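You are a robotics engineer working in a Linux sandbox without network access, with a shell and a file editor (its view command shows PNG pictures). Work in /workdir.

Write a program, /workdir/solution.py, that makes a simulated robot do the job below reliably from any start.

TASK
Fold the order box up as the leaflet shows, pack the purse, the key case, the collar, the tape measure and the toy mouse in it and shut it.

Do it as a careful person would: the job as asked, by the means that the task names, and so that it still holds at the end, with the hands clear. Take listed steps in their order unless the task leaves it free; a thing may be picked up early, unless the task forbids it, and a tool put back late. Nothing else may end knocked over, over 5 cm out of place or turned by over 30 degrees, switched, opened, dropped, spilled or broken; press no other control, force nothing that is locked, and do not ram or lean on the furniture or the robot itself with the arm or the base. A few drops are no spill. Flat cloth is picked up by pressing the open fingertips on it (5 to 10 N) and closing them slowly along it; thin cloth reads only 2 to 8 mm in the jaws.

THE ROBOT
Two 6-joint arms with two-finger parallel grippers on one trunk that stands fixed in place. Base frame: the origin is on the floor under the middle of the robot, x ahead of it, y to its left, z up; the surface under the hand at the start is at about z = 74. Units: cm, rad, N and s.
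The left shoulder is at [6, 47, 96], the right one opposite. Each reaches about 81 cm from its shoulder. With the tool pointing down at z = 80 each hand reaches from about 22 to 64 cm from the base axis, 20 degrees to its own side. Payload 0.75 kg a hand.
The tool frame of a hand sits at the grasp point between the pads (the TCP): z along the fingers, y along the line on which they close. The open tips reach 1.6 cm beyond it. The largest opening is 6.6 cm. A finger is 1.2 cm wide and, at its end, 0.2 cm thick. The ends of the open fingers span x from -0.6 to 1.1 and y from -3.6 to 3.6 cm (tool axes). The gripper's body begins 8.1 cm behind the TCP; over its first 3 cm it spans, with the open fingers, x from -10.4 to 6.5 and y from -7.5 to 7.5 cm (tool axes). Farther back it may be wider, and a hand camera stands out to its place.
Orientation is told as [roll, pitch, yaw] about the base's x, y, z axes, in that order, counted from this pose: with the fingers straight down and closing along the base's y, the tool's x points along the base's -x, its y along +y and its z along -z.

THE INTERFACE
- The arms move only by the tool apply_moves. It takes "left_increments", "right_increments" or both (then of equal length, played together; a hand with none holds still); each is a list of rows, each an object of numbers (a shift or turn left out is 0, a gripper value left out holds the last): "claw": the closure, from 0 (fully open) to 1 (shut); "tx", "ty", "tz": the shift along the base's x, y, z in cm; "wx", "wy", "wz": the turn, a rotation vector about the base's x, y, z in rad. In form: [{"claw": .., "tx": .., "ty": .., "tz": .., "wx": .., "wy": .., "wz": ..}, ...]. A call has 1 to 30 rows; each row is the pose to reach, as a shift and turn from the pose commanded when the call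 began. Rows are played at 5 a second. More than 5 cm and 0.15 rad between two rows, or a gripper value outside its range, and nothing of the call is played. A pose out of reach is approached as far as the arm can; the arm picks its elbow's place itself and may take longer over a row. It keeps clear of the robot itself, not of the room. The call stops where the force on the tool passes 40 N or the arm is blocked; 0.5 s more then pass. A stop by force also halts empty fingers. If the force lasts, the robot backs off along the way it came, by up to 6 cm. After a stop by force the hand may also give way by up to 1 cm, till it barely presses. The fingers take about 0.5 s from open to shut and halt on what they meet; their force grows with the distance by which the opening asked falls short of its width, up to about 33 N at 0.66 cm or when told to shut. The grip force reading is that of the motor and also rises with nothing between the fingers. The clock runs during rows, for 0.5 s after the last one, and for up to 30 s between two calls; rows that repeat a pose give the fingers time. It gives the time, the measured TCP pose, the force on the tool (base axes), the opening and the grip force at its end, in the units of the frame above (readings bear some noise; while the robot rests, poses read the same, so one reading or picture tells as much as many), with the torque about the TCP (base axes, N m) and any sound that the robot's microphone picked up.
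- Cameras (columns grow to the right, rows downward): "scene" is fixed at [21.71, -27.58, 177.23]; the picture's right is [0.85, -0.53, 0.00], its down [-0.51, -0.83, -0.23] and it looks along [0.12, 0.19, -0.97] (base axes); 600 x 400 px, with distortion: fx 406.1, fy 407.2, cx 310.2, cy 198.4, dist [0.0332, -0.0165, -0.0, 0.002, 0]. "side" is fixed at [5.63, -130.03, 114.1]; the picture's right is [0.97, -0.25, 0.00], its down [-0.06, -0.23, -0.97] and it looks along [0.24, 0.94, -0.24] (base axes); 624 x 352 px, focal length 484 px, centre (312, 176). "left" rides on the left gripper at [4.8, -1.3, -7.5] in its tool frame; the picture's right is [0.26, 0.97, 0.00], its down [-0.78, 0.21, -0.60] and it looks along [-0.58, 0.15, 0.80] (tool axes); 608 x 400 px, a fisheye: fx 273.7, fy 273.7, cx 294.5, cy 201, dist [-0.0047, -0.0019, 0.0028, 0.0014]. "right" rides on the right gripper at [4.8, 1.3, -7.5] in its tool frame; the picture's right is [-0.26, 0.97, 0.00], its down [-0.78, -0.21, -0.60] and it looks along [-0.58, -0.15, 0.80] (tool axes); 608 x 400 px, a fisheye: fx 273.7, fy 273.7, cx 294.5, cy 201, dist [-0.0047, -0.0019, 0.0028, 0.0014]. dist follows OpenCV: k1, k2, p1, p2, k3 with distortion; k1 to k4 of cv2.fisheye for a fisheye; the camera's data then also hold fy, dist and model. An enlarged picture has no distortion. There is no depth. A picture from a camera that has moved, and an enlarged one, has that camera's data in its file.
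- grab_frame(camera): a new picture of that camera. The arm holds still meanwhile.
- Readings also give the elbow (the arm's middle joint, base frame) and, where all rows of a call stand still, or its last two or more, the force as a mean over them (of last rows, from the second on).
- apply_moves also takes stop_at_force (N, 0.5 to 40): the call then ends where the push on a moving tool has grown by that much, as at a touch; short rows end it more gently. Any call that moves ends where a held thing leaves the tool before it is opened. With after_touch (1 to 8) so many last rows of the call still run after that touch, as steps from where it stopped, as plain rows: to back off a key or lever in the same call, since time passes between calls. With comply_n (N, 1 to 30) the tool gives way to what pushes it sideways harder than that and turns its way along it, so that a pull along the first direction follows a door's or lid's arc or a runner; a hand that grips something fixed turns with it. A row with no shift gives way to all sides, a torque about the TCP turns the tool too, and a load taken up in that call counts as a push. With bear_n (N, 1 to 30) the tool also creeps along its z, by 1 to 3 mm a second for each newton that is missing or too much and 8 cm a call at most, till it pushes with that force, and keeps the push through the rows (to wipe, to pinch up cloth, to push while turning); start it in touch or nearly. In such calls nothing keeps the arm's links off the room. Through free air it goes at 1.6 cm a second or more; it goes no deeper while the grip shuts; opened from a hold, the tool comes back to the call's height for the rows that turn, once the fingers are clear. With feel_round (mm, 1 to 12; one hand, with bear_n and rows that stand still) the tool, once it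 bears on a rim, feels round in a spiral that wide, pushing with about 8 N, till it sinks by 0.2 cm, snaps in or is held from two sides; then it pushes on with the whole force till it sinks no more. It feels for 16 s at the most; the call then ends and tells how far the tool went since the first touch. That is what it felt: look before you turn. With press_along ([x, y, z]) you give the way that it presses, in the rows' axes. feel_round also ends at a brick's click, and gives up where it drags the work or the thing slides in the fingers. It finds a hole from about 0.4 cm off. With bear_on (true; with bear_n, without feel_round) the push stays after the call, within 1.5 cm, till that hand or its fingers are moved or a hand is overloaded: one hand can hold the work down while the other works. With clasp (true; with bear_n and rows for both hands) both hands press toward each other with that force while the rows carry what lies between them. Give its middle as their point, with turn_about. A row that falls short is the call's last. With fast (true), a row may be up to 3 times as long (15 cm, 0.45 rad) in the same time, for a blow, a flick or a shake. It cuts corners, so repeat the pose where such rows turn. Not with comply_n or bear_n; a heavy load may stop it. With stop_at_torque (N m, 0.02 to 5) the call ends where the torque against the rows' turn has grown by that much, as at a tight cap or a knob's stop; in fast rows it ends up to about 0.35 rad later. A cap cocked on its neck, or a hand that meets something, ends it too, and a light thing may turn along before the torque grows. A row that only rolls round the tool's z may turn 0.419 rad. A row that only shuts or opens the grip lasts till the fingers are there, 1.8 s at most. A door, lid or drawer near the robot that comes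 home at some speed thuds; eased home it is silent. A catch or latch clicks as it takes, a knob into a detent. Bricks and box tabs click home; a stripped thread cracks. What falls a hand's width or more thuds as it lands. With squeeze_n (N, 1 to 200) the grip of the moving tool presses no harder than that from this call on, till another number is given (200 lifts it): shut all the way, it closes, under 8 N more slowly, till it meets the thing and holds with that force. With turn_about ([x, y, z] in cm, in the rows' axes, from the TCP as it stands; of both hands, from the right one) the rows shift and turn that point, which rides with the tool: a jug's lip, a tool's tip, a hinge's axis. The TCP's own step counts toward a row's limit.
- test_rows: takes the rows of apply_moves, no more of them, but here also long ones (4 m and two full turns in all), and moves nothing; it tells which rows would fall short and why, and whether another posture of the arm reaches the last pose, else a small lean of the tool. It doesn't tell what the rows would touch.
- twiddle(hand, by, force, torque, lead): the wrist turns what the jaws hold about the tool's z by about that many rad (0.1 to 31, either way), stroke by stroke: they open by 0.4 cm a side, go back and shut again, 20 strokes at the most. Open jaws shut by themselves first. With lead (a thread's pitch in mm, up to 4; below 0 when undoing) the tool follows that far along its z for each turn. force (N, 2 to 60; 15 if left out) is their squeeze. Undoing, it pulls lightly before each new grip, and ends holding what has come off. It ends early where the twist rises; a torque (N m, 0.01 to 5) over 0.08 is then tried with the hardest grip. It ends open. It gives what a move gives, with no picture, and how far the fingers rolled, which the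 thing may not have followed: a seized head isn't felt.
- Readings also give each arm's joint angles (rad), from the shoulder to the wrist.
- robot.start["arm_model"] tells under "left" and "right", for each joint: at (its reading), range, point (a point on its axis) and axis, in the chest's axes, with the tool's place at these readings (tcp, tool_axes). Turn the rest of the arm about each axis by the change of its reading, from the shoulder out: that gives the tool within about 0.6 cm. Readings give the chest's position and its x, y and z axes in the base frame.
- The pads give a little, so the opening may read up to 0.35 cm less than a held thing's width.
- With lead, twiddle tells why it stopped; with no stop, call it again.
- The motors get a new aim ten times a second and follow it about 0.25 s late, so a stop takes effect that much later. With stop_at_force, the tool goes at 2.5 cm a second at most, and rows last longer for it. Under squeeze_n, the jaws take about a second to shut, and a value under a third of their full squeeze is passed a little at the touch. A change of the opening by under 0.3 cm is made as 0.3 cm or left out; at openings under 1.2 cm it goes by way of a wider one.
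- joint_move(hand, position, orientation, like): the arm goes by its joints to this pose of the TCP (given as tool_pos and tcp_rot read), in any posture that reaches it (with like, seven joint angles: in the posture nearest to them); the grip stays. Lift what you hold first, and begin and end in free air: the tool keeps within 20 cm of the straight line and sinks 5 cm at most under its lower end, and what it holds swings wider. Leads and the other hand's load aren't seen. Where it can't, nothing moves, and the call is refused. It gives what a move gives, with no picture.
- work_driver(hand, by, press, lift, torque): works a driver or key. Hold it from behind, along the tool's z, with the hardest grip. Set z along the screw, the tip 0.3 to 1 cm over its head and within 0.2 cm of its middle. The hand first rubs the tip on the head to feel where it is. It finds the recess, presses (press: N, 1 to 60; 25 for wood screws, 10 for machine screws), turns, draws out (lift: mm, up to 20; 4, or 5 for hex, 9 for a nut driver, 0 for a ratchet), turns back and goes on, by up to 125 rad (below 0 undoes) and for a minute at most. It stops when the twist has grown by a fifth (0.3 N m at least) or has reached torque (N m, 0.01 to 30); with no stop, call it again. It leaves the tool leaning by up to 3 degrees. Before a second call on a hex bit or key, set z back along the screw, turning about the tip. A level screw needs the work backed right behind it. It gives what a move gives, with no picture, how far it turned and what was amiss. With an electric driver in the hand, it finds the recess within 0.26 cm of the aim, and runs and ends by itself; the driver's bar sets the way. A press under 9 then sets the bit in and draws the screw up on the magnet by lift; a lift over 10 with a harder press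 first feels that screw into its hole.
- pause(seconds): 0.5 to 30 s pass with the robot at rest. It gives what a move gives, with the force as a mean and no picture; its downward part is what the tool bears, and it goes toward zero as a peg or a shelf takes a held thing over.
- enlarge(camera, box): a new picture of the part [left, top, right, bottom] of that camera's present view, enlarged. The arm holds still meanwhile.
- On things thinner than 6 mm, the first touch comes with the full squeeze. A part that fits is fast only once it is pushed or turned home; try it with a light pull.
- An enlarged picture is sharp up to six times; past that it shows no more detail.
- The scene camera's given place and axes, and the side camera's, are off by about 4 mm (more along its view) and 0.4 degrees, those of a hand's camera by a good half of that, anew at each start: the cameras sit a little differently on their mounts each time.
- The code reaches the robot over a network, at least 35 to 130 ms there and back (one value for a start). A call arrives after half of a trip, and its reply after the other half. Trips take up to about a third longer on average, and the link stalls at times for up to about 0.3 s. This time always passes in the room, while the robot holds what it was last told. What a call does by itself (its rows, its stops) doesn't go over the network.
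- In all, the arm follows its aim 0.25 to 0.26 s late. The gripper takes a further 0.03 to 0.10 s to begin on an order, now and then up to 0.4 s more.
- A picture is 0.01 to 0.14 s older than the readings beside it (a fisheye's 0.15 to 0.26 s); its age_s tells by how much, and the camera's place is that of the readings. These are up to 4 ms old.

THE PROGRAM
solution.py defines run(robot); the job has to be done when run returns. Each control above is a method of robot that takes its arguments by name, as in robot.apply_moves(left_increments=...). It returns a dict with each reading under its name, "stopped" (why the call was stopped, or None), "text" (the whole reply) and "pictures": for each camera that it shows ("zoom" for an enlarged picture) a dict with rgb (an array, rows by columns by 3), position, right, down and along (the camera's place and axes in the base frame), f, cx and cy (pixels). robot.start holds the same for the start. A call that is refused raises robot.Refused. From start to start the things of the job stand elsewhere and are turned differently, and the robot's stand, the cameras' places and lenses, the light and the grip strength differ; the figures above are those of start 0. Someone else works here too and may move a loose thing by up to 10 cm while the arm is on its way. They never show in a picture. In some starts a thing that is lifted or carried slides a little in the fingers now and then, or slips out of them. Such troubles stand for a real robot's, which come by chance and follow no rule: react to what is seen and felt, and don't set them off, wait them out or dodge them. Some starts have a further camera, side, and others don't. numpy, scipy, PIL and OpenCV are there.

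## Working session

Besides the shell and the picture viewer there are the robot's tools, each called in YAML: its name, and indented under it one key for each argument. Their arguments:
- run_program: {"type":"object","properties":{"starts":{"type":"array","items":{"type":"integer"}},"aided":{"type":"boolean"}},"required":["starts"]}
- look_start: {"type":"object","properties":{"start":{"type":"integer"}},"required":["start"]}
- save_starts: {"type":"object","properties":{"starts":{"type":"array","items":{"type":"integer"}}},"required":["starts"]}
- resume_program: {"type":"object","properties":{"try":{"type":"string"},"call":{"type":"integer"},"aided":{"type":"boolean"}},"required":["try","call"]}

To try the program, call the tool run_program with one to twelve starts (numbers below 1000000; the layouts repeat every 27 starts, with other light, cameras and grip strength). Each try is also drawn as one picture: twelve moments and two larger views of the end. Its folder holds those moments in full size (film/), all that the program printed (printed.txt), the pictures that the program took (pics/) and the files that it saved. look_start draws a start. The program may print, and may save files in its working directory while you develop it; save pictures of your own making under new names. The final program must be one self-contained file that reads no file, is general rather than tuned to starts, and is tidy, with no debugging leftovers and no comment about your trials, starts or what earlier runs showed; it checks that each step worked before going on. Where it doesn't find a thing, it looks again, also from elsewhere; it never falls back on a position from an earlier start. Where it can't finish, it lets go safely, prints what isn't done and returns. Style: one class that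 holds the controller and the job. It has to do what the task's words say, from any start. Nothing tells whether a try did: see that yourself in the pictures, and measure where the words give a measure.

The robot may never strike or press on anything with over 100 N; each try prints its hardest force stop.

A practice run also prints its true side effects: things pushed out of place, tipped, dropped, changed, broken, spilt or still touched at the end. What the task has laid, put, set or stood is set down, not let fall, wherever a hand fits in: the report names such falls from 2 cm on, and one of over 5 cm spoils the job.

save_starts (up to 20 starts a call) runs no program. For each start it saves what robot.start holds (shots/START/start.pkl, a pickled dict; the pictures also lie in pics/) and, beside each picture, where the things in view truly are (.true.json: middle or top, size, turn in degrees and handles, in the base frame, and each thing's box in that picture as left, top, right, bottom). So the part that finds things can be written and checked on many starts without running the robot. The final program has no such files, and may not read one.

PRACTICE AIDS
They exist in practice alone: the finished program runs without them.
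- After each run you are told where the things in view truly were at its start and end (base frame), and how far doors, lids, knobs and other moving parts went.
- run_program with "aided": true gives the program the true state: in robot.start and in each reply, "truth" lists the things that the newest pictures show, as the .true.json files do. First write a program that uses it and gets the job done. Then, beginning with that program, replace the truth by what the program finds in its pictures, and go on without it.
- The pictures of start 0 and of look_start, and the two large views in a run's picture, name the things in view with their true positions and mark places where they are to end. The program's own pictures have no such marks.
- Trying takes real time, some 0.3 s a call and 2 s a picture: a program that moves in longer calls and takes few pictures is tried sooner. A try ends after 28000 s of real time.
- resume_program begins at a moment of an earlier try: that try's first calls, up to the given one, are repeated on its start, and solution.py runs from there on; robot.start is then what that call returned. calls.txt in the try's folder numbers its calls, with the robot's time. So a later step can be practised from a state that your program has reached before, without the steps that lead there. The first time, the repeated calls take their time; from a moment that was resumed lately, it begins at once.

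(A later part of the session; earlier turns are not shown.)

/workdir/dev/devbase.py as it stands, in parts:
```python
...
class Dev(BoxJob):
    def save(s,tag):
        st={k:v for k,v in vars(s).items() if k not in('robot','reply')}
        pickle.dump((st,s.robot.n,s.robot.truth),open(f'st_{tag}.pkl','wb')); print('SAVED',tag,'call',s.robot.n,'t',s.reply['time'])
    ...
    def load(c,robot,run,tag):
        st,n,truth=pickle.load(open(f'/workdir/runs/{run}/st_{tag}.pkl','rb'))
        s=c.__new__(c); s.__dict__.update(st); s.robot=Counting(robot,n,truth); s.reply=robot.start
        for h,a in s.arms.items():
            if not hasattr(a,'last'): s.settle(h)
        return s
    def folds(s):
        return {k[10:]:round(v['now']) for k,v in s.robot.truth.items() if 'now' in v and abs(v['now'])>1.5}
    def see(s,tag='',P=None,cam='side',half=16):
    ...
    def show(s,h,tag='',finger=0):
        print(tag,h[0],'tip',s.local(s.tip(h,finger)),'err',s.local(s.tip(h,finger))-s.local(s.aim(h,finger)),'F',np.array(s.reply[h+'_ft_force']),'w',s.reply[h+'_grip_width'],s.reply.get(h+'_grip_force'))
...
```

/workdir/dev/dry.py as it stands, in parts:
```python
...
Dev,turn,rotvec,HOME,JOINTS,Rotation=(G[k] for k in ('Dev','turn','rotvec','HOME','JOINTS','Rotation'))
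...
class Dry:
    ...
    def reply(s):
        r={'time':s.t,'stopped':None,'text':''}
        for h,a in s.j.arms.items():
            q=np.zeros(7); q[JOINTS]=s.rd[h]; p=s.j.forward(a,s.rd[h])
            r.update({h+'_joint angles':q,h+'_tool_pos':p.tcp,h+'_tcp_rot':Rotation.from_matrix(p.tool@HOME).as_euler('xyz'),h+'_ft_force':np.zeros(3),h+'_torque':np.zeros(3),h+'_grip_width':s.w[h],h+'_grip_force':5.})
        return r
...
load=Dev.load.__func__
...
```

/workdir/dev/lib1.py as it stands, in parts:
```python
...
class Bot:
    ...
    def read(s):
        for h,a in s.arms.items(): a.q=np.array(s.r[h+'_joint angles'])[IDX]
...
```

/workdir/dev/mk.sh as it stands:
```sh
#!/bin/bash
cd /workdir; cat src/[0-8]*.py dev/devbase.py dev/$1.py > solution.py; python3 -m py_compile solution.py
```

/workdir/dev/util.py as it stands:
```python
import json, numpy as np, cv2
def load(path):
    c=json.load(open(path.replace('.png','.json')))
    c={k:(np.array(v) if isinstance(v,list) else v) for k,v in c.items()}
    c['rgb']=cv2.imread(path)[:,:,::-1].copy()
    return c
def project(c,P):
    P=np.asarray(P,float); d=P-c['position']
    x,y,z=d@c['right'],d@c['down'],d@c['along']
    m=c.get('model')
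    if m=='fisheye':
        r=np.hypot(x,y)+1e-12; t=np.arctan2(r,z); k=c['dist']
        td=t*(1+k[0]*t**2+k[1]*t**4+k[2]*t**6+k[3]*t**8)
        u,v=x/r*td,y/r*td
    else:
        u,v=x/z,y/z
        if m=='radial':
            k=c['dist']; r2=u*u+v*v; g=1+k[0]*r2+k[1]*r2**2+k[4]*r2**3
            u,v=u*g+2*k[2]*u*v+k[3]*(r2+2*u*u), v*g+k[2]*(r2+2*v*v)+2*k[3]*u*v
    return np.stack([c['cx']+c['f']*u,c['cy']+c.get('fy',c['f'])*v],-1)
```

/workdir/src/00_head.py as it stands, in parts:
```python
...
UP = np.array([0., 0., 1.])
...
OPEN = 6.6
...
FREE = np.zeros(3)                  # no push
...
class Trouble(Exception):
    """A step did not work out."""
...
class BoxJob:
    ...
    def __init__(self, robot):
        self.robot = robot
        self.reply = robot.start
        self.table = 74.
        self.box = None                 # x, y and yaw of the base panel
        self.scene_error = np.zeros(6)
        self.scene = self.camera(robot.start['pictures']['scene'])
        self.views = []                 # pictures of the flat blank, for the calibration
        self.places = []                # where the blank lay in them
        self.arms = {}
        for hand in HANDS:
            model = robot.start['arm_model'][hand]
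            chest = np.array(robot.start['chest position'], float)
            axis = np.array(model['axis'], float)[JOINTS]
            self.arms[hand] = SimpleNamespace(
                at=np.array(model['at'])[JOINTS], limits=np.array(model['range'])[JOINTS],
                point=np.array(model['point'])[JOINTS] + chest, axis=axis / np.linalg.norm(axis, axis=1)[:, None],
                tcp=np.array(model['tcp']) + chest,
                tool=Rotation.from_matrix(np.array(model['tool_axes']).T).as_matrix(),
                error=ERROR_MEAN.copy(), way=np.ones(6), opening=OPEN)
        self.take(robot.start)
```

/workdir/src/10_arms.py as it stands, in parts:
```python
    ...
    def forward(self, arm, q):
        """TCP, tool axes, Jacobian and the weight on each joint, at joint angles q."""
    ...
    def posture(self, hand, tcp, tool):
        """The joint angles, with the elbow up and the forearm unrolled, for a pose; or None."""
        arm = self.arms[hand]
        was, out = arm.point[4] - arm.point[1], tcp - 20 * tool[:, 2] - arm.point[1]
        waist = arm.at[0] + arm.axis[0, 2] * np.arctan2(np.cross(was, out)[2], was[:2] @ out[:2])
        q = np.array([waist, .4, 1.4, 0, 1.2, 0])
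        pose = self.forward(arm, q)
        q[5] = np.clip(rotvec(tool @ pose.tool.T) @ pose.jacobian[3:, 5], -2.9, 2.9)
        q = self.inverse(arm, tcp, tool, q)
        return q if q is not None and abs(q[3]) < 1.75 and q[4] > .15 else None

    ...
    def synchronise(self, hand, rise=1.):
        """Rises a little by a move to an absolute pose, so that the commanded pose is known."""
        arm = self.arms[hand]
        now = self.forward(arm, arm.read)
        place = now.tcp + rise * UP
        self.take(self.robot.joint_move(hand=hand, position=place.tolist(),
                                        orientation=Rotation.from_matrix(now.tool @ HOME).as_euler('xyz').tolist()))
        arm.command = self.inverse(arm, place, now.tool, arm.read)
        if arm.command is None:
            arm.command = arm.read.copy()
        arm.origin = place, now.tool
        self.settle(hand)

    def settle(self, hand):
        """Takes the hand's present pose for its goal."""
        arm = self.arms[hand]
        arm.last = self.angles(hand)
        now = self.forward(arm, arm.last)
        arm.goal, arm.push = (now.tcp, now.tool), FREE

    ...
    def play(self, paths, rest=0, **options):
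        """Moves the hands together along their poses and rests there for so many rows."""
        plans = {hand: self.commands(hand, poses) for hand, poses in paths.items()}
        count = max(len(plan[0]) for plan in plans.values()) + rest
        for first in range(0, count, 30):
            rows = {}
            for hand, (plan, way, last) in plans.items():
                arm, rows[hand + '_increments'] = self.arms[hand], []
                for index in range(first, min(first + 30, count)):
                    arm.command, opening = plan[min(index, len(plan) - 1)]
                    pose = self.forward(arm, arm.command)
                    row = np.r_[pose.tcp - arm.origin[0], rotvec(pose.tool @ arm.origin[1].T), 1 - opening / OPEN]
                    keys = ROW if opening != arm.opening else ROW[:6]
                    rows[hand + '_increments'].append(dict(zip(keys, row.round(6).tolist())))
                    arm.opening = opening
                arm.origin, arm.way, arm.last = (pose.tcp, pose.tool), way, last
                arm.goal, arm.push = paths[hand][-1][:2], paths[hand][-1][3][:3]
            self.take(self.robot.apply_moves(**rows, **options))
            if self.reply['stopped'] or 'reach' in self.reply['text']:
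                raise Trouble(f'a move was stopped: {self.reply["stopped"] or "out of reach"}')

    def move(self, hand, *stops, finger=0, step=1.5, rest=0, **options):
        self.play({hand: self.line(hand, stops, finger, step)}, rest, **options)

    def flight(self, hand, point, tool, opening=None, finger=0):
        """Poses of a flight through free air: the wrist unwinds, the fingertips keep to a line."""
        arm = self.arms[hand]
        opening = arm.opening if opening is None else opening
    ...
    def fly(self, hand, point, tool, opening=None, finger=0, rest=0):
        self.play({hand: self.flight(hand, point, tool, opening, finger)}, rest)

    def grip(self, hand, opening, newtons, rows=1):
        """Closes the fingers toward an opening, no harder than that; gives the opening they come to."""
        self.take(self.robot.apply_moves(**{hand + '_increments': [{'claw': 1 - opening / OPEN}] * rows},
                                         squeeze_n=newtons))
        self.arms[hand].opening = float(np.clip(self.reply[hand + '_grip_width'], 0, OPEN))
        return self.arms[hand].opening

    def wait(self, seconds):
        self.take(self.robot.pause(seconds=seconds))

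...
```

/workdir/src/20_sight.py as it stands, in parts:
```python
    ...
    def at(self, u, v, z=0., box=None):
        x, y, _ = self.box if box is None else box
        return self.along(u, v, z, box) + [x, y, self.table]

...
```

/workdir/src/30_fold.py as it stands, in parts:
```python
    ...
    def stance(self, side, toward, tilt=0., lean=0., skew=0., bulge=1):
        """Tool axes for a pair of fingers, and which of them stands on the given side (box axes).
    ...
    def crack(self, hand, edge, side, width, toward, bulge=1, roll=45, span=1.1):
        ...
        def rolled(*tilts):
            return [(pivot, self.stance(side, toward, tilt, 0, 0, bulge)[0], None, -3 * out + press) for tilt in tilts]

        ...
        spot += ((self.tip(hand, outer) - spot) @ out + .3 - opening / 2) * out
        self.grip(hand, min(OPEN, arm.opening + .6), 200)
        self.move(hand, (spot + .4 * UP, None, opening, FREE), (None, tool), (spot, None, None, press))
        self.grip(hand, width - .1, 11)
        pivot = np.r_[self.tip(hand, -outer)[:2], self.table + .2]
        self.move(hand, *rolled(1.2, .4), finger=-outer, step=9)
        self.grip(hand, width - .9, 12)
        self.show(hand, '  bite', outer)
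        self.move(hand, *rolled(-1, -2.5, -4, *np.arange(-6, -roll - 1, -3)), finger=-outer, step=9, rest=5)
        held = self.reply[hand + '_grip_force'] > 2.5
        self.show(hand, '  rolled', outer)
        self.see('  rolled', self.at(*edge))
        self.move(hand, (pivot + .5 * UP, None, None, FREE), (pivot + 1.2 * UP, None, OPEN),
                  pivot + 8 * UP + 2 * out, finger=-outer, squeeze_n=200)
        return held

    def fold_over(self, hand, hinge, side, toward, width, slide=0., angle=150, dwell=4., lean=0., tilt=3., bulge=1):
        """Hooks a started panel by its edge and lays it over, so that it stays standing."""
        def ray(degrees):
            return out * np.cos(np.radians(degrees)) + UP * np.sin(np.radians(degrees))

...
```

resume_program:
  try: "023_start4"
  call: 42
  aided: true

```text
start 4: the program crashed; ended at 113 s after 13 calls; force stops 0; side effects: order box left side is still touched; picture: runs/043_start4/film.png
truly, at the start (base frame, cm): order box middle [42.6, -7.2, 74.1], turned 177.0 degrees; purse middle [69.6, 16.9, 74.9], turned -94.0 degrees; order box inside top [42.6, -7.3, 74.2], turned 177.0 degrees; key case middle [57.1, 29.5, 74.9], turned 137.0 degrees; collar middle [30.9, 17.4, 74.8], turned 144.0 degrees; tape measure middle [48.4, 18.5, 74.8], turned -140.0 degrees; toy mouse middle [58.8, 14.4, 74.9], turned -17.0 degrees; brass paw type middle [33.8, 30.0, 75.1], turned -90.0 degrees; brass e type middle [41.8, 30.0, 75.1], turned -90.0 degrees; brass h type middle [33.8, 35.5, 75.1], turned -90.0 degrees; brass s type middle [49.8, 30.0, 75.1], turned -90.0 degrees; order box right side middle [30.8, -6.6, 74.1], turned to 0.0 degrees (shut 90.0, open 0.0); thumb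 nut middle [33.8, 44.0, 74.8], turned -90.0 degrees; order box right front ear middle [31.4, 4.5, 74.1], turned to -0.0 degrees (shut 90.0, open 0.0); order box front wall middle [43.2, 4.0, 74.1], turned to -0.0 degrees (shut 90.0, open 0.0); order box wall top middle [43.3, 6.9, 74.1], turned to -0.0 degrees (shut 90.0, open 0.0)
truly, at the end (base frame, cm): order box middle [39.4, -10.5, 74.1], turned -177.0 degrees; purse middle [69.6, 16.9, 74.9], turned -94.0 degrees; order box inside top [39.4, -10.6, 74.2], turned -177.0 degrees; key case middle [57.1, 29.5, 74.9], turned 137.0 degrees; collar middle [30.9, 17.4, 74.8], turned 144.0 degrees; tape measure middle [48.4, 18.5, 74.8], turned -140.0 degrees; toy mouse middle [58.8, 14.4, 74.9], turned -17.0 degrees; order box left side middle [50.3, -9.9, 76.1], turned to 47.8 degrees (shut 90.0, open 0.0); order box left back ear middle [50.9, -21.0, 76.1], turned to 0.1 degrees (shut 90.0, open 0.0); order box back wall middle [40.0, -21.6, 74.1], turned to 0.1 degrees (shut 90.0, open 0.0); order box left front ear middle [49.6, 1.3, 76.1], turned to 0.2 degrees (shut 90.0, open 0.0); order box left lid wing middle [51.5, -32.2, 74.1], turned to 0.3 degrees (shut 90.0, open 0.0); order box front wall middle [38.7, 0.7, 74.1], turned to 0.2 degrees (shut 90.0, open 0.0); order box lid middle [40.6, -32.4, 74.1], turned to -0.1 degrees (shut 90.0, open 0.0); order box wall top middle [38.6, 3.6, 74.1], turned to 0.7 degrees (shut 90.0, open 0.0); order box right side middle [27.6, -11.2, 74.1], turned to 0.1 degrees (shut 90.0, open 0.0)
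truly, parts that move: order box right side turns from 90 (shut) to 0 (open) degrees: 0 at the start, 0 to 0.1 on the way, 0.1 at the end; order box right front ear turns from 90 (shut) to 0 (open) degrees: -0 at the start, -0 to -0 on the way, -0 at the end; order box front wall turns from 90 (shut) to 0 (open) degrees: -0 at the start, -0 to 0.2 on the way, 0.2 at the end; order box wall top turns from 90 (shut) to 0 (open) degrees: -0 at the start, -0 to 0.9 on the way, 0.7 at the end; order box lid flap turns from 90 (shut) to 0 (open) degrees: 0.2 at the start, 0.2 to 0.2 on the way, 0.2 at the end; order box right lid wing turns from 90 (shut) to 0 (open) degrees: 0.3 at the start, 0.3 to 0.3 on the way, 0.3 at the end; order box left side turns from 90 (shut) to 0 (open) degrees: 0.1 at the start, 0.1 to 47.8 on the way, 47.8 at the end; order box left back ear turns from 90 (shut) to 0 (open) degrees: -0 at the start, -0 to 0.1 on the way, 0.1 at the end
  first r tip [14.61 -4.87  0.45] err [-0.02  0.04  0.16] F [16.4  9.3  8.2] w 5.94 6.6
  bite r tip [14.39 -5.05  0.27] err [-0.06  0.11  0.11] F [ 2.4 -0.8  5.9] w 5.12 10.1
  rolled r tip [12.6  -5.01  4.06] err [-0.14  0.15  0.24] F [-1.3 -2.1 24.1] w 5.1 9.5
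  rolled [39.5, -10.4, 74.1] 3 0 {'left side': 48}
NOTE 55 ['stopped in row 3 (right hand): the held thing left the tool; the commanded pose is now the measured one']
Traceback (most recent call last):
  File "solution.py", line 698, in run
    ok=j.crack('right',(14.53*su,v),(su,0),5.43,(0,-1),-1); print('crack',su,ok); refit(FLAT)
  File "solution.py", line 605, in crack
    self.move(hand, (pivot + .5 * UP, None, None, FREE), (pivot + 1.2 * UP, None, OPEN),
    ~~~~~~~~~^^^^^^^^^^^^^^^^^^^^^^^^^^^^^^^^^^^^^^^^^^^^^^^^^^^^^^^^^^^^^^^^^^^^^^^^^^^
  File "solution.py", line 278, in move
    self.play({hand: self.line(hand, stops, finger, step)}, rest, **options)
    ~~~~~~~~~^^^^^^^^^^^^^^^^^^^^^^^^^^^^^^^^^^^^^^^^^^^^^^^^^^^^^^^^^^^^^^^
  File "solution.py", line 275, in play
    raise Trouble(f'a move was stopped: {self.reply["stopped"] or "out of reach"}')
<run_path>.Trouble: a move was stopped: stopped in row 3 (right hand): the held thing left the tool; the commanded pose is now the measured one
```

```bash
cd /workdir; python3 - <<'E'
import re
p='src/10_arms.py'; s=open(p).read()
s=s.replace("""            if self.reply['stopped'] or 'reach' in self.reply['text']:
                raise Trouble(f'a move was stopped: {self.reply["stopped"] or "out of reach"}')
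""","""            if self.reply['stopped'] or 'reach' in self.reply['text']:
                for hand in plans:
                    arm = self.arms[hand]
                    pose = self.forward(arm, arm.read)
                    arm.command, arm.origin, arm.lost = arm.read.copy(), (pose.tcp, pose.tool), True
                    arm.opening = float(np.clip(self.reply[hand + '_grip_width'], 0, OPEN))
                    self.settle(hand)
                raise Trouble(f'a move was stopped: {self.reply["stopped"] or "out of reach"}')
""")
s=s.replace("""        arm.origin = place, now.tool
        self.settle(hand)
""","""        arm.origin, arm.lost = (place, now.tool), False
        self.settle(hand)
""")
s=s.replace("""        arm = self.arms[hand]
        opening = arm.opening if opening is None else opening
        tcp = point""","""        arm = self.arms[hand]
        if arm.lost:
            self.synchronise(hand)
        opening = arm.opening if opening is None else opening
        tcp = point""")
open(p,'w').write(s)
p='src/00_head.py'; s=open(p).read()
s=s.replace("way=np.ones(6), opening=OPEN)","way=np.ones(6), opening=OPEN, lost=True)")
open(p,'w').write(s)
p='src/30_fold.py'; s=open(p).read()
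s=s.replace("""        self.move(hand, *rolled(-1, -2.5, -4, *np.arange(-6, -roll - 1, -3)), finger=-outer, step=9, rest=5)
        held = self.reply[hand + '_grip_force'] > 2.5
        self.show(hand, '  rolled', outer)
        self.see('  rolled', self.at(*edge))
        self.move(hand, (pivot + .5 * UP, None, None, FREE), (pivot + 1.2 * UP, None, OPEN),
                  pivot + 8 * UP + 2 * out, finger=-outer, squeeze_n=200)
        return held
""","""        try:
            self.move(hand, *rolled(-1, -2.5, -4, *np.arange(-6, -roll - 1, -3)), finger=-outer, step=9, rest=5)
            held = self.reply[hand + '_grip_force'] > 2.5
        except Trouble:
            held = False
        self.show(hand, '  rolled', outer)
        self.see('  rolled', self.at(*edge))
        self.move(hand, (pivot + .1 * UP, None, min(OPEN, arm.opening + .5), FREE), (pivot + .8 * UP, None, OPEN),
                  pivot + 8 * UP + 2 * out, finger=-outer)
        self.grip(hand, OPEN, 200)
        return held
""").replace("roll=45","roll=42")
open(p,'w').write(s)
p='dev/devbase.py'; s=open(p).read()
s=s.replace("            if not hasattr(a,'last'): s.settle(h)\n","            if not hasattr(a,'last'): s.settle(h)\n            if not hasattr(a,'lost'): a.lost=False\n")
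open(p,'w').write(s)
E
dev/mk.sh x2; python3 dev/dry.py 2>&1 | grep "!!\|dry\|Error\|Trouble"
```

```text
dry end t= 112.40000000000002
```

resume_program:
  try: "023_start4"
  call: 42
  aided: true

```text
start 4: the program ran to its end; ended at 212 s after 68 calls; force stops 0; side effects: order box is still touched; picture: runs/044_start4/film.png
truly, at the start (base frame, cm): order box middle [42.6, -7.2, 74.1], turned 177.0 degrees; purse middle [69.6, 16.9, 74.9], turned -94.0 degrees; order box inside top [42.6, -7.3, 74.2], turned 177.0 degrees; key case middle [57.1, 29.5, 74.9], turned 137.0 degrees; collar middle [30.9, 17.4, 74.8], turned 144.0 degrees; tape measure middle [48.4, 18.5, 74.8], turned -140.0 degrees; toy mouse middle [58.8, 14.4, 74.9], turned -17.0 degrees; brass paw type middle [33.8, 30.0, 75.1], turned -90.0 degrees; brass e type middle [41.8, 30.0, 75.1], turned -90.0 degrees; brass h type middle [33.8, 35.5, 75.1], turned -90.0 degrees; brass s type middle [49.8, 30.0, 75.1], turned -90.0 degrees; order box right side middle [30.8, -6.6, 74.1], turned to 0.0 degrees (shut 90.0, open 0.0); thumb nut middle [33.8, 44.0, 74.8], turned -90.0 degrees; order box right front ear middle [31.4, 4.5, 74.1], turned to -0.0 degrees (shut 90.0, open 0.0); order box front wall middle [43.2, 4.0, 74.1], turned to -0.0 degrees (shut 90.0, open 0.0); order box wall top middle [43.3, 6.9, 74.1], turned to -0.0 degrees (shut 90.0, open 0.0)
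truly, at the end (base frame, cm): order box middle [39.0, -9.9, 74.1], turned -176.0 degrees; purse middle [69.6, 16.9, 74.9], turned -94.0 degrees; order box inside top [39.0, -10.0, 74.2], turned -176.0 degrees; key case middle [57.1, 29.5, 74.9], turned 137.0 degrees; collar middle [30.9, 17.4, 74.8], turned 144.0 degrees; tape measure middle [48.4, 18.5, 74.8], turned -140.0 degrees; toy mouse middle [58.8, 14.4, 74.9], turned -17.0 degrees; order box front wall middle [38.3, 1.3, 74.1], turned to 0.9 degrees (shut 90.0, open 0.0); order box wall top middle [38.1, 4.2, 74.2], turned to 1.2 degrees (shut 90.0, open 0.0); order box right back ear middle [30.3, -21.6, 76.8], turned to -1.6 degrees (shut 90.0, open 0.0); order box right side middle [29.7, -10.5, 76.8], turned to 85.8 degrees (shut 90.0, open 0.0); order box left front ear middle [47.9, 1.8, 76.7], turned to -1.1 degrees (shut 90.0, open 0.0); order box right front ear middle [28.5, 0.6, 76.7], turned to -11.5 degrees (shut 90.0, open 0.0); order box left side middle [48.5, -9.3, 76.8], turned to 80.5 degrees (shut 90.0, open 0.0); order box inner wall middle [37.9, 7.1, 74.3], turned to -0.0 degrees (shut 90.0, open 0.0); order box back wall middle [39.7, -21.0, 74.1], turned to 0.0 degrees (shut 90.0, open 0.0)
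truly, parts that move: order box right side turns from 90 (shut) to 0 (open) degrees: 0 at the start, 0 to 149.4 on the way, 85.8 at the end; order box right front ear turns from 90 (shut) to 0 (open) degrees: -0 at the start, -27.7 to 0.3 on the way, -11.5 at the end; order box front wall turns from 90 (shut) to 0 (open) degrees: -0 at the start, -0 to 0.9 on the way, 0.9 at the end; order box wall top turns from 90 (shut) to 0 (open) degrees: -0 at the start, -0 to 1.2 on the way, 1.2 at the end; order box lid flap turns from 90 (shut) to 0 (open) degrees: 0.2 at the start, 0.2 to 0.2 on the way, 0.2 at the end; order box right lid wing turns from 90 (shut) to 0 (open) degrees: 0.3 at the start, 0.3 to 0.3 on the way, 0.3 at the end; order box left side turns from 90 (shut) to 0 (open) degrees: 0.1 at the start, 0.1 to 139.5 on the way, 80.5 at the end; order box left back ear turns from 90 (shut) to 0 (open) degrees: -0 at the start, -3.9 to 0.1 on the way, -1.2 at the end
  first r tip [14.61 -4.87  0.45] err [-0.02  0.04  0.16] F [16.4  9.3  8.2] w 5.94 6.6
  bite r tip [14.37 -5.03  0.27] err [-0.07  0.13  0.11] F [ 3.2 -0.1  5.8] w 5.11 10.1
  rolled r tip [12.79 -5.02  3.96] err [-0.12  0.14  0.34] F [ 5.5  3.2 10.4] w 5.07 9.5
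  rolled [39.4, -10.5, 74.1] 3 0 {'left side': 44}
crack 1 True
refit True [-0.29 -0.09 -0.56]
  first r tip [-14.78  -1.12   0.43] err [ 0.06 -0.09  0.14] F [ -9.7 -12.4  22.4] w 5.49 5.7
  bite r tip [-14.76  -1.08   0.27] err [ 0.17 -0.11  0.11] F [-5.2 -4.3 23.5] w 5.29 9.5
  rolled r tip [-13.3   -0.97   3.96] err [0.2  0.   0.22] F [-9.5 -7.6 24.8] w 5.12 9.5
  rolled [39.1, -10.2, 74.1] 3 0 {'right side': 44, 'left side': 18}
crack -1 True
refit True [-0.2   0.25  0.14]
refit True [-0.    0.03 -0.02]
SAVED c call 77 t 155.2
near
  over [39.1, -10.1, 74.1] 4 0 {'right side': 146, 'right front ear': -13, 'left side': 18, 'right back ear': -13}
  free [39.1, -10.0, 74.1] 4 0 {'right side': 86, 'right front ear': -11, 'left side': 18, 'right back ear': -11}
refit True [-0.02  0.13  0.22]
far
  over [39.1, -10.0, 74.1] 4 0 {'right side': 86, 'right front ear': -11, 'left front ear': -2, 'left side': 139, 'right back ear': -11, 'left back ear': -2}
  free [39.0, -10.0, 74.1] 4 0 {'right side': 86, 'right front ear': -11, 'left side': 80, 'right back ear': -11}
refit True [-0.09  0.03 -0.18]
SAVED w call 94 t 191.6
ear 1
  swept [39.0, -9.9, 74.1] 3 0 {'right side': 86, 'right front ear': -11, 'left side': 138, 'right back ear': -11}
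  squeezed [39.0, -9.9, 74.1] 3 0 {'right side': 86, 'right front ear': -11, 'left side': 102, 'right back ear': -11}
  free [39.0, -9.9, 74.1] 3 0 {'right side': 86, 'right front ear': -11, 'left side': 81, 'right back ear': -11}
refit True [-0.04  0.06 -0.22]
ear -1
  swept [39.0, -9.9, 74.1] 4 0 {'right side': 142, 'right front ear': -14, 'left side': 80, 'right back ear': -10}
  squeezed [39.0, -9.9, 74.1] 4 0 {'right side': 105, 'right front ear': -12, 'left side': 80, 'right back ear': -2}
  free [39.0, -9.9, 74.1] 4 0 {'right side': 86, 'right front ear': -12, 'left side': 80, 'right back ear': -2}
refit True [0.04 0.06 0.29]
SAVED e call 110 t 212.2
```

```bash
cd /workdir; python3 dev/mont.py 044 3 0.75 5:23; ls runs/044_start4/pics | tr '\n' ' '
```

```text
/workdir/runs/044_start4 15
057_zoom.json 057_zoom.png 073_zoom.json 073_zoom.png 077_zoom.json 077_zoom.png 092_zoom.json 092_zoom.png 096_zoom.json 096_zoom.png 102_zoom.json 102_zoom.png 108_zoom.json 108_zoom.png 112_zoom.json 112_zoom.png 113_zoom.json 113_zoom.png 118_zoom.json 118_zoom.png 121_zoom.json 121_zoom.png 122_zoom.json 122_zoom.png 126_zoom.json 126_zoom.png 128_zoom.json 128_zoom.png 130_zoom.json 130_zoom.png 131_zoom.json 131_zoom.png 135_zoom.json 135_zoom.png 137_zoom.json 137_zoom.png 139_zoom.json 139_zoom.png 140_zoom.json 140_zoom.png 
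```

View /workdir/dev/v.png

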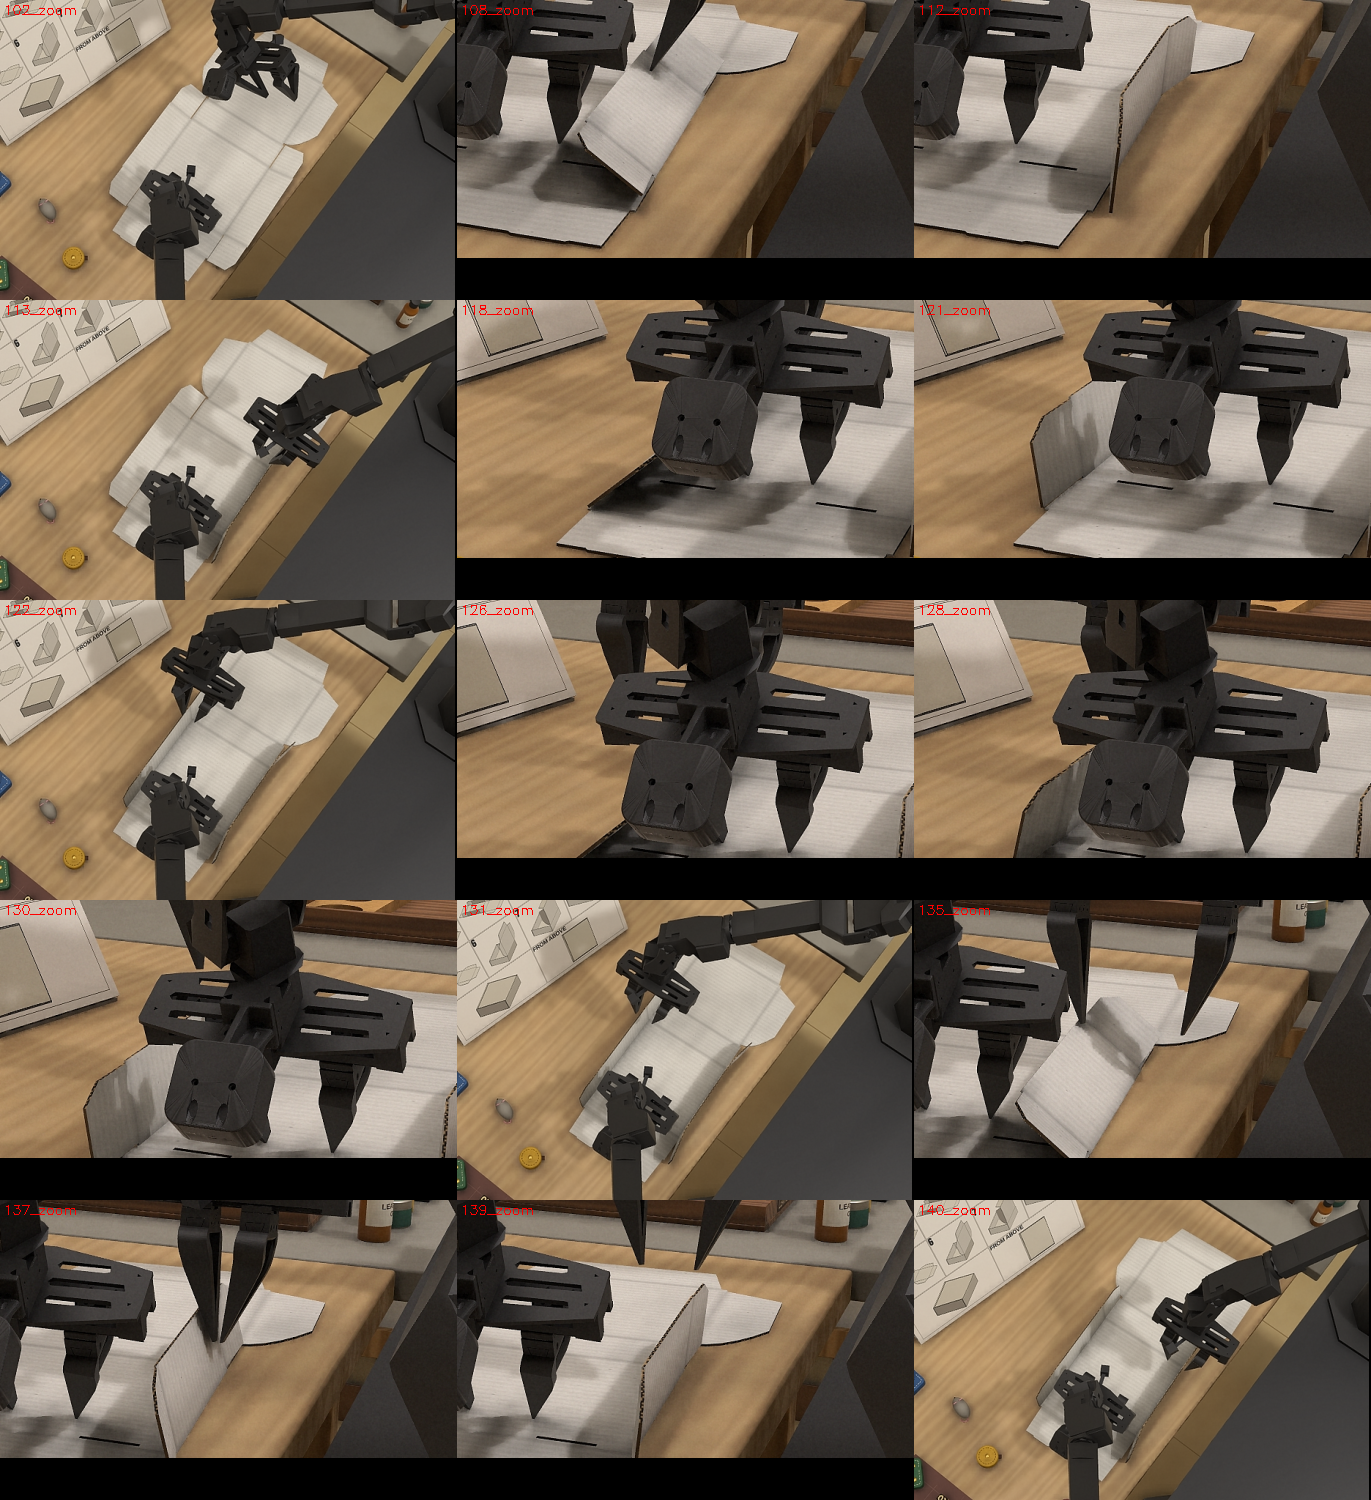

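```bash
cd /workdir; cat > dev/x3.py <<'E'
def run(robot):
    j=Dev.load(robot,'044_start4','w'); at=j.at; hand='right'
    for su in (1,-1):
        sv=-1; lean=15
        out,along=j.along(su,0),j.along(0,sv); corner=at(9.1*su,8.25*sv,1.5)
        orbit=lambda d,r=4.7: corner+r*(along*np.cos(np.radians(d))-out*np.sin(np.radians(d)))
        T=lambda t: j.stance((su,0),(0,-1),t,lean,0,1)[0]
        outer=j.stance((su,0),(0,-1),0,lean,0,1)[1]
        j.fly(hand,orbit(0)+2*out+8*UP,T(5),OPEN,outer)
        j.move(hand,orbit(0)+2*out,finger=outer)
        for d in (5,15,30,50,75,100):
            j.move(hand,orbit(d),finger=outer,step=.8); j.see(f'{su} {d}',corner,half=9)
        j.move(hand,(orbit(110),T(0),0),(orbit(125),T(-20)),finger=outer,step=.8); j.see(f'{su} 125',corner,half=9)
        j.move(hand,orbit(140),orbit(155),finger=outer,step=.8); j.see(f'{su} 155',corner,half=9)
        j.wait(3)
        j.move(hand,orbit(130),orbit(100),orbit(75),orbit(70)+7*UP,finger=outer); j.see(f'{su} free',corner,half=9)
    j.save('e')
E
dev/mk.sh x3; python3 dev/dry.py 2>&1 | grep "!!\|dry\|Error\|Trouble"
```

```text
dry end t= 42.6
```

resume_program:
  try: "044_start4"
  call: 94
  aided: true

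```text
start 4: the program ran to its end; ended at 236 s after 42 calls; force stops 0; side effects: order box is still touched; picture: runs/045_start4/film.png
truly, at the start (base frame, cm): order box middle [42.6, -7.2, 74.1], turned 177.0 degrees; purse middle [69.6, 16.9, 74.9], turned -94.0 degrees; order box inside top [42.6, -7.3, 74.2], turned 177.0 degrees; key case middle [57.1, 29.5, 74.9], turned 137.0 degrees; collar middle [30.9, 17.4, 74.8], turned 144.0 degrees; tape measure middle [48.4, 18.5, 74.8], turned -140.0 degrees; toy mouse middle [58.8, 14.4, 74.9], turned -17.0 degrees; brass paw type middle [33.8, 30.0, 75.1], turned -90.0 degrees; brass e type middle [41.8, 30.0, 75.1], turned -90.0 degrees; brass h type middle [33.8, 35.5, 75.1], turned -90.0 degrees; brass s type middle [49.8, 30.0, 75.1], turned -90.0 degrees; order box right side middle [30.8, -6.6, 74.1], turned to 0.0 degrees (shut 90.0, open 0.0); thumb nut middle [33.8, 44.0, 74.8], turned -90.0 degrees; order box right front ear middle [31.4, 4.5, 74.1], turned to -0.0 degrees (shut 90.0, open 0.0); order box front wall middle [43.2, 4.0, 74.1], turned to -0.0 degrees (shut 90.0, open 0.0); order box wall top middle [43.3, 6.9, 74.1], turned to -0.0 degrees (shut 90.0, open 0.0)
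truly, at the end (base frame, cm): order box middle [39.0, -9.9, 74.1], turned -176.0 degrees; purse middle [69.6, 16.9, 74.9], turned -94.0 degrees; order box inside top [39.0, -10.1, 74.2], turned -176.0 degrees; key case middle [57.1, 29.5, 74.9], turned 137.0 degrees; collar middle [30.9, 17.4, 74.8], turned 144.0 degrees; tape measure middle [48.4, 18.5, 74.8], turned -140.0 degrees; toy mouse middle [58.8, 14.4, 74.9], turned -17.0 degrees; order box front wall middle [38.3, 1.2, 74.1], turned to 0.0 degrees (shut 90.0, open 0.0); order box right back ear middle [32.4, -18.6, 77.5], turned to 89.1 degrees (shut 90.0, open 0.0); order box wall top middle [38.1, 4.1, 74.1], turned to 0.5 degrees (shut 90.0, open 0.0); order box back wall middle [39.7, -21.1, 74.1], turned to 0.0 degrees (shut 90.0, open 0.0); order box inner wall middle [37.9, 7.0, 74.1], turned to -0.0 degrees (shut 90.0, open 0.0); order box right side middle [29.2, -10.5, 76.7], turned to 74.0 degrees (shut 90.0, open 0.0); order box right front ear middle [27.9, 0.5, 76.5], turned to -11.0 degrees (shut 90.0, open 0.0); order box left front ear middle [48.5, 1.8, 76.5], turned to -0.9 degrees (shut 90.0, open 0.0); order box left side middle [49.1, -9.3, 76.6], turned to 66.5 degrees (shut 90.0, open 0.0)
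truly, parts that move: order box right side turns from 90 (shut) to 0 (open) degrees: 0 at the start, 0 to 149.4 on the way, 74 at the end; order box right front ear turns from 90 (shut) to 0 (open) degrees: -0 at the start, -27.7 to 0.3 on the way, -11 at the end; order box front wall turns from 90 (shut) to 0 (open) degrees: -0 at the start, -0 to 0.3 on the way, 0 at the end; order box wall top turns from 90 (shut) to 0 (open) degrees: -0 at the start, -0 to 0.9 on the way, 0.5 at the end; order box lid flap turns from 90 (shut) to 0 (open) degrees: 0.2 at the start, 0.2 to 0.2 on the way, 0.2 at the end; order box right lid wing turns from 90 (shut) to 0 (open) degrees: 0.3 at the start, 0.3 to 0.3 on the way, 0.3 at the end; order box left side turns from 90 (shut) to 0 (open) degrees: 0.1 at the start, 0.1 to 139.5 on the way, 66.5 at the end; order box left back ear turns from 90 (shut) to 0 (open) degrees: -0 at the start, -3.9 to 152.4 on the way, 86.9 at the end
1 5 [39.0, -10.0, 74.1] 4 0 {'right side': 86, 'right front ear': -11, 'left side': 80, 'right back ear': -11, 'left back ear': 10}
1 15 [39.0, -10.0, 74.1] 4 0 {'right side': 86, 'right front ear': -11, 'left side': 80, 'right back ear': -11, 'left back ear': 19}
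1 30 [39.0, -10.0, 74.1] 4 0 {'right side': 86, 'right front ear': -11, 'left side': 81, 'right back ear': -11, 'left back ear': 37}
1 50 [39.0, -10.0, 74.1] 4 0 {'right side': 86, 'right front ear': -11, 'left side': 81, 'right back ear': -11, 'left back ear': 57}
1 75 [39.0, -10.0, 74.1] 4 0 {'right side': 86, 'right front ear': -11, 'left side': 81, 'right back ear': -11, 'left back ear': 82}
1 100 [39.0, -10.0, 74.1] 4 0 {'right side': 86, 'right front ear': -11, 'left side': 80, 'right back ear': -11, 'left back ear': 109}
1 125 [39.0, -10.0, 74.1] 4 0 {'right side': 86, 'right front ear': -11, 'left side': 71, 'right back ear': -11, 'left back ear': 127}
1 155 [39.0, -10.0, 74.1] 4 0 {'right side': 86, 'right front ear': -11, 'left side': 53, 'right back ear': -11, 'left back ear': 152}
1 free [39.0, -10.0, 74.1] 4 0 {'right side': 86, 'right front ear': -11, 'left side': 66, 'right back ear': -11, 'left back ear': 87}
-1 5 [39.0, -10.0, 74.1] 4 0 {'right side': 86, 'right front ear': -11, 'left side': 66, 'right back ear': 11, 'left back ear': 87}
-1 15 [39.0, -10.0, 74.1] 4 0 {'right side': 86, 'right front ear': -11, 'left side': 66, 'right back ear': 21, 'left back ear': 87}
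-1 30 [39.0, -9.9, 74.1] 4 0 {'right side': 87, 'right front ear': -11, 'left side': 66, 'right back ear': 38, 'left back ear': 87}
-1 50 [39.0, -9.9, 74.1] 4 0 {'right side': 87, 'right front ear': -11, 'left side': 66, 'right back ear': 59, 'left back ear': 87}
-1 75 [39.0, -9.9, 74.1] 4 0 {'right side': 87, 'right front ear': -11, 'left side': 66, 'right back ear': 84, 'left back ear': 87}
-1 100 [39.0, -9.9, 74.1] 4 0 {'right side': 86, 'right front ear': -11, 'left side': 66, 'right back ear': 113, 'left back ear': 87}
-1 125 [39.0, -9.9, 74.1] 4 0 {'right side': 74, 'right front ear': -11, 'left side': 66, 'right back ear': 129, 'left back ear': 87}
-1 155 [39.0, -9.9, 74.1] 4 0 {'right side': 74, 'right front ear': -11, 'left side': 66, 'right back ear': 156, 'left back ear': 87}
-1 free [39.0, -9.9, 74.1] 4 0 {'right side': 74, 'right front ear': -11, 'left side': 66, 'right back ear': 89, 'left back ear': 87}
SAVED e call 136 t 235.5
```

```bash
cd /workdir; python3 dev/mont.py 045 3 0.75 5:9 13:18
```

```text
/workdir/runs/045_start4 9
```

View /workdir/dev/v.png

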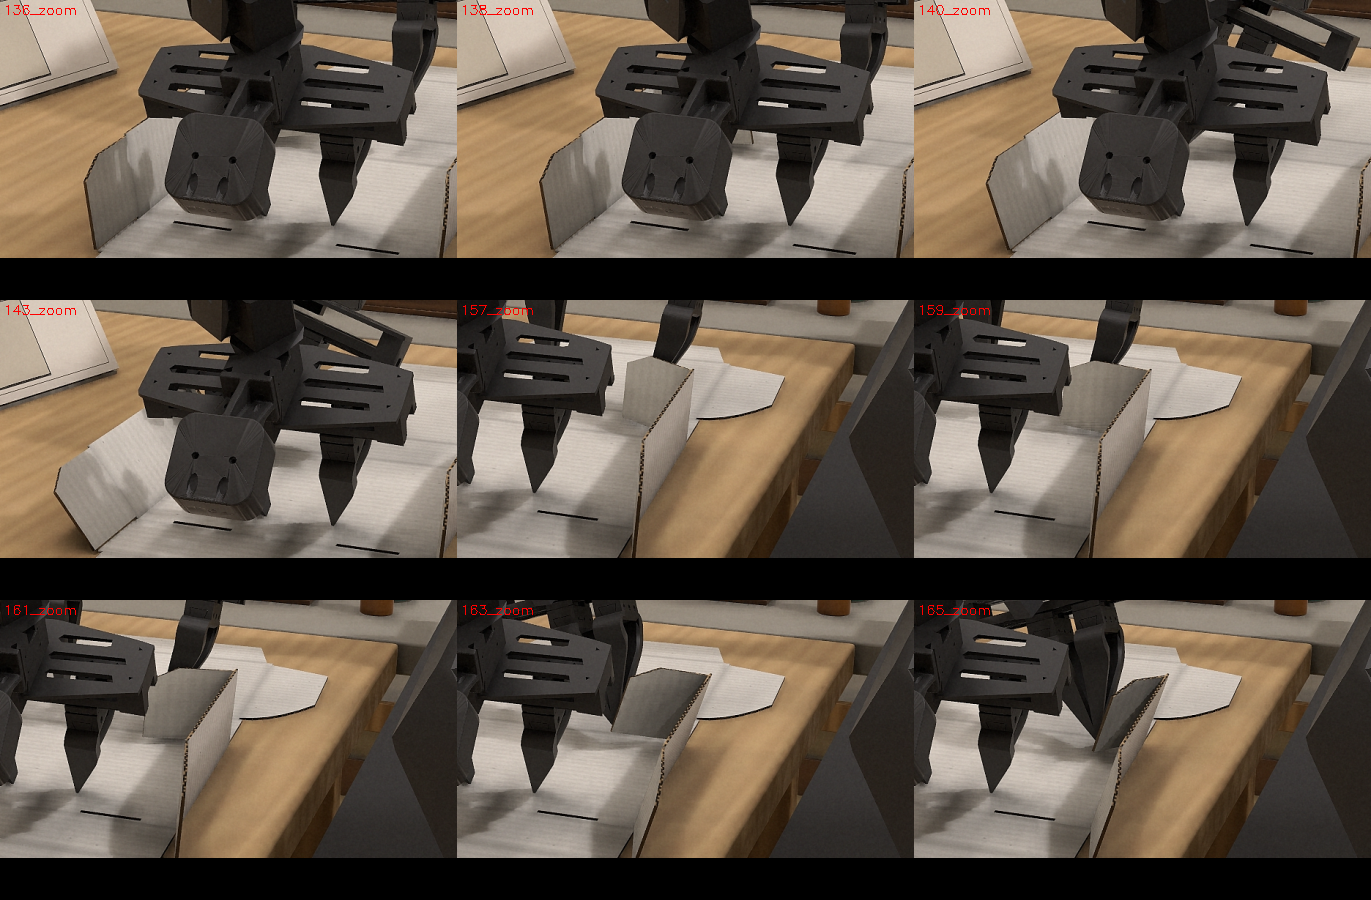

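```bash
cd /workdir; cat dev/x1.py dev/x4.py; cat runs/023_start4/printed.txt | head -30; cat dev/lay.py
```

```text
def run(robot):
    import time
    j=fresh(robot)
    for h in HANDS: j.synchronise(h)
    j.park(*HANDS); j.find_blank(); print('blank',j.box,np.degrees(j.box[2]))
    for h,sg in (('left',1),('right',-1)):
        views=[]
        for (u,v,z,lean,yaw) in [(-8,13,15,0,-70),(4,12,14,20,-130),(3,10,14,30,-80),(-10,7,14,20,10),(-6,20,12,0,-110),(-10,10,14,0,-20)]:
            views.append((h,j.at(u,v*sg-(6 if sg<0 else 0),z),turn([-sg*np.radians(lean),0,0])@turn(np.radians(yaw*sg)*UP)@HOME))
        t=time.time(); j.survey(views); j.park(h)
    print('box',j.box,np.degrees(j.box[2]),'table',j.table,'scene',j.scene_error[:3],np.degrees(j.scene_error[3:]),len(j.views),'misfit',np.sqrt((j.misfit**2).mean(1)))
    for h,a in j.arms.items(): print(h,np.degrees(a.error[:18]).reshape(3,6),a.error[18:21])
    j.save('a')
def run(robot):
    j=Dev.load(robot,'023_start4','s'); h='right'; a=j.arms[h]; print(a.limits.T)
    for bulge in (1,-1):
      for t in (3,-10,-20,-35):
        T,f=j.stance((1,0),(0,-1),t,0,0,bulge); P=j.at(8.3,-5,0); print(bulge,t,j.posture(h,P-T@(TIP+[0,-f*3.2,0]),T))
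True [ 40.   -10.19   0.07] 3.9518661696889845
shifted [39.6, -10.4, 74.1] 4 0 {'wall top': 1}
SAVED s call 42 t 80.1
hold l tip [3.29 3.32 0.58] err [ 0.29 -0.68  1.78] F [-10.3  14.4  15.5] w 0.0
True [ 0.33 -0.59 -0.  ]
SAVED h call 46 t 88.0
  in r tip [  2.07 -35.41   0.17] err [ 0.07 -1.31  0.97] F [-19.9 -12.7  23.3] w 6.59
  up r tip [  2.18 -34.99   0.52] err [ 0.18 -0.89 -0.13] F [ 2.8 -9.  -7. ] w 6.59
(4, 12, 8, 6.6, 0.8, 0.6, 0.5) [40.0, -11.1, 74.1] 4 0 {'wall top': 1, 'lid': 1}
  in r tip [  2.19 -35.35   0.12] err [ 0.19 -0.95  0.52] F [-13.4  -9.9  13.8] w 6.59
  up r tip [  1.98 -35.11   0.48] err [-0.02 -0.71 -0.17] F [ 9.9 -4.9 -7.4] w 6.59
(4, 12, 8, 6.6, 0.4, 0.3, 0.5) [40.0, -11.1, 74.1] 3 0 {'wall top': 1, 'lid': 1}
  in r tip [  2.   -35.46   0.06] err [ 0.   -1.36  0.86] F [-23.7 -14.4  25.4] w 6.59
  up r tip [  2.27 -34.97   0.57] err [ 0.27 -0.87 -0.08] F [ 2.5 -7.5 -7.8] w 6.59
(4, 0, 0, 6.6, 0.8, 0.6, 0.5) [40.1, -11.1, 74.1] 3 0 {'wall top': 1, 'lid': 1}
  in r tip [  1.87 -35.78   0.  ] err [-0.13 -1.48  0.8 ] F [ -9.5 -13.5  29.1] w 0.0
  up r tip [  2.26 -35.19   0.61] err [ 0.26 -0.89 -0.04] F [ 2.5 -7.2 -7.6] w 0.0
(0, 0, 0, 0, 0.8, 0.6, 0.5) [40.1, -11.1, 74.1] 3 0 {'wall top': 1, 'lid flap': 1, 'lid': 1}
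  in r tip [  2.48 -35.71   0.15] err [ 0.48 -1.41  0.95] F [-10.9 -12.   22.1] w 0.0
  up r tip [  2.17 -35.27   0.53] err [ 0.17 -0.97 -0.12] F [10.  -7.3 -7.7] w 0.0
(0, 12, 8, 0, 0.8, 0.6, 0.5) [40.1, -11.1, 74.1] 3 0 {'wall top': 1, 'lid flap': 3}
  in r tip [  1.82 -35.29   0.15] err [-0.18 -1.79  0.95] F [-24.8 -16.2  26.6] w 6.59
  up r tip [  2.06 -35.08   0.52] err [ 0.06 -1.58 -0.13] F [  0.4 -11.3  -7.6] w 6.59
(4, 12, 8, 6.6, 0.8, 1.2, 0.5) [40.2, -11.1, 74.1] 3 0 {'wall top': 1, 'lid flap': 1, 'lid': 1}
  in r tip [  2.11 -35.48   0.21] err [ 0.11 -1.38  1.01] F [  4.9 -11.6  10.1] w 6.59
  up r tip [  1.84 -35.08   0.45] err [-0.16 -0.98 -0.2 ] F [ 4.8 -7.2 -7.9] w 6.59
(15, 12, 8, 6.6, 0.8, 0.6, 0.5) [40.1, -11.0, 74.1] 3 0 {'wall top': 1, 'lid flap': 1}
  in r tip [  2.01 -35.48   0.15] err [ 0.01 -1.38  0.95] F [-18.3 -12.2  24.7] w 6.59
  up r tip [  1.99 -35.03   0.45] err [-0.01 -0.93 -0.2 ] F [10.  -8.  -7.4] w 6.59
(4, 12, 8, 6.6, 0.8, 0.6, 0.1) [40.2, -11.0, 74.1] 3 0 {'wall top': 1, 'lid flap': 1, 'lid': 1}
import json,glob,numpy as np,cv2,sys
sys.path.insert(0,'dev')
from util import *
tiles=[]
for s in range(27):
    T={}
    for f in glob.glob(f'shots/{s}/pics/*.true.json'):
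        j=json.load(open(f))
        for t in (j if isinstance(j,list) else j.get('things',[])): T[t['name']]=t
    c=load(f'shots/{s}/pics/000_scene.png')
    k=2.6; ys=np.arange(55,-70,-1/k); xs=np.arange(85,10,-1/k)
    P=np.stack(np.broadcast_arrays(xs[:,None],ys[None,:],74.),-1); uv=project(c,P).astype('f4')
    im=cv2.remap(c['rgb'][:,:,::-1],uv[...,0],uv[...,1],cv2.INTER_LINEAR)
    px=lambda p:(int((55-p[1])*k),int((85-p[0])*k))
    for n,col in (('purse',(255,0,0)),('key case',(0,255,0)),('collar',(0,0,255)),('tape measure',(0,255,255)),('toy mouse',(255,0,255))):
        if n in T: cv2.circle(im,px(T[n]['centre']),8,col,1)
    cv2.drawMarker(im,px((38,0)),(0,0,255),cv2.MARKER_CROSS,10)
    cv2.putText(im,str(s),(3,14),0,0.5,(0,0,255),2); tiles.append(im)
tiles+= [tiles[0]*0]*3
cv2.imwrite('dev/v.png',np.vstack([np.hstack(tiles[i:i+5]) for i in range(0,30,5)]))
```

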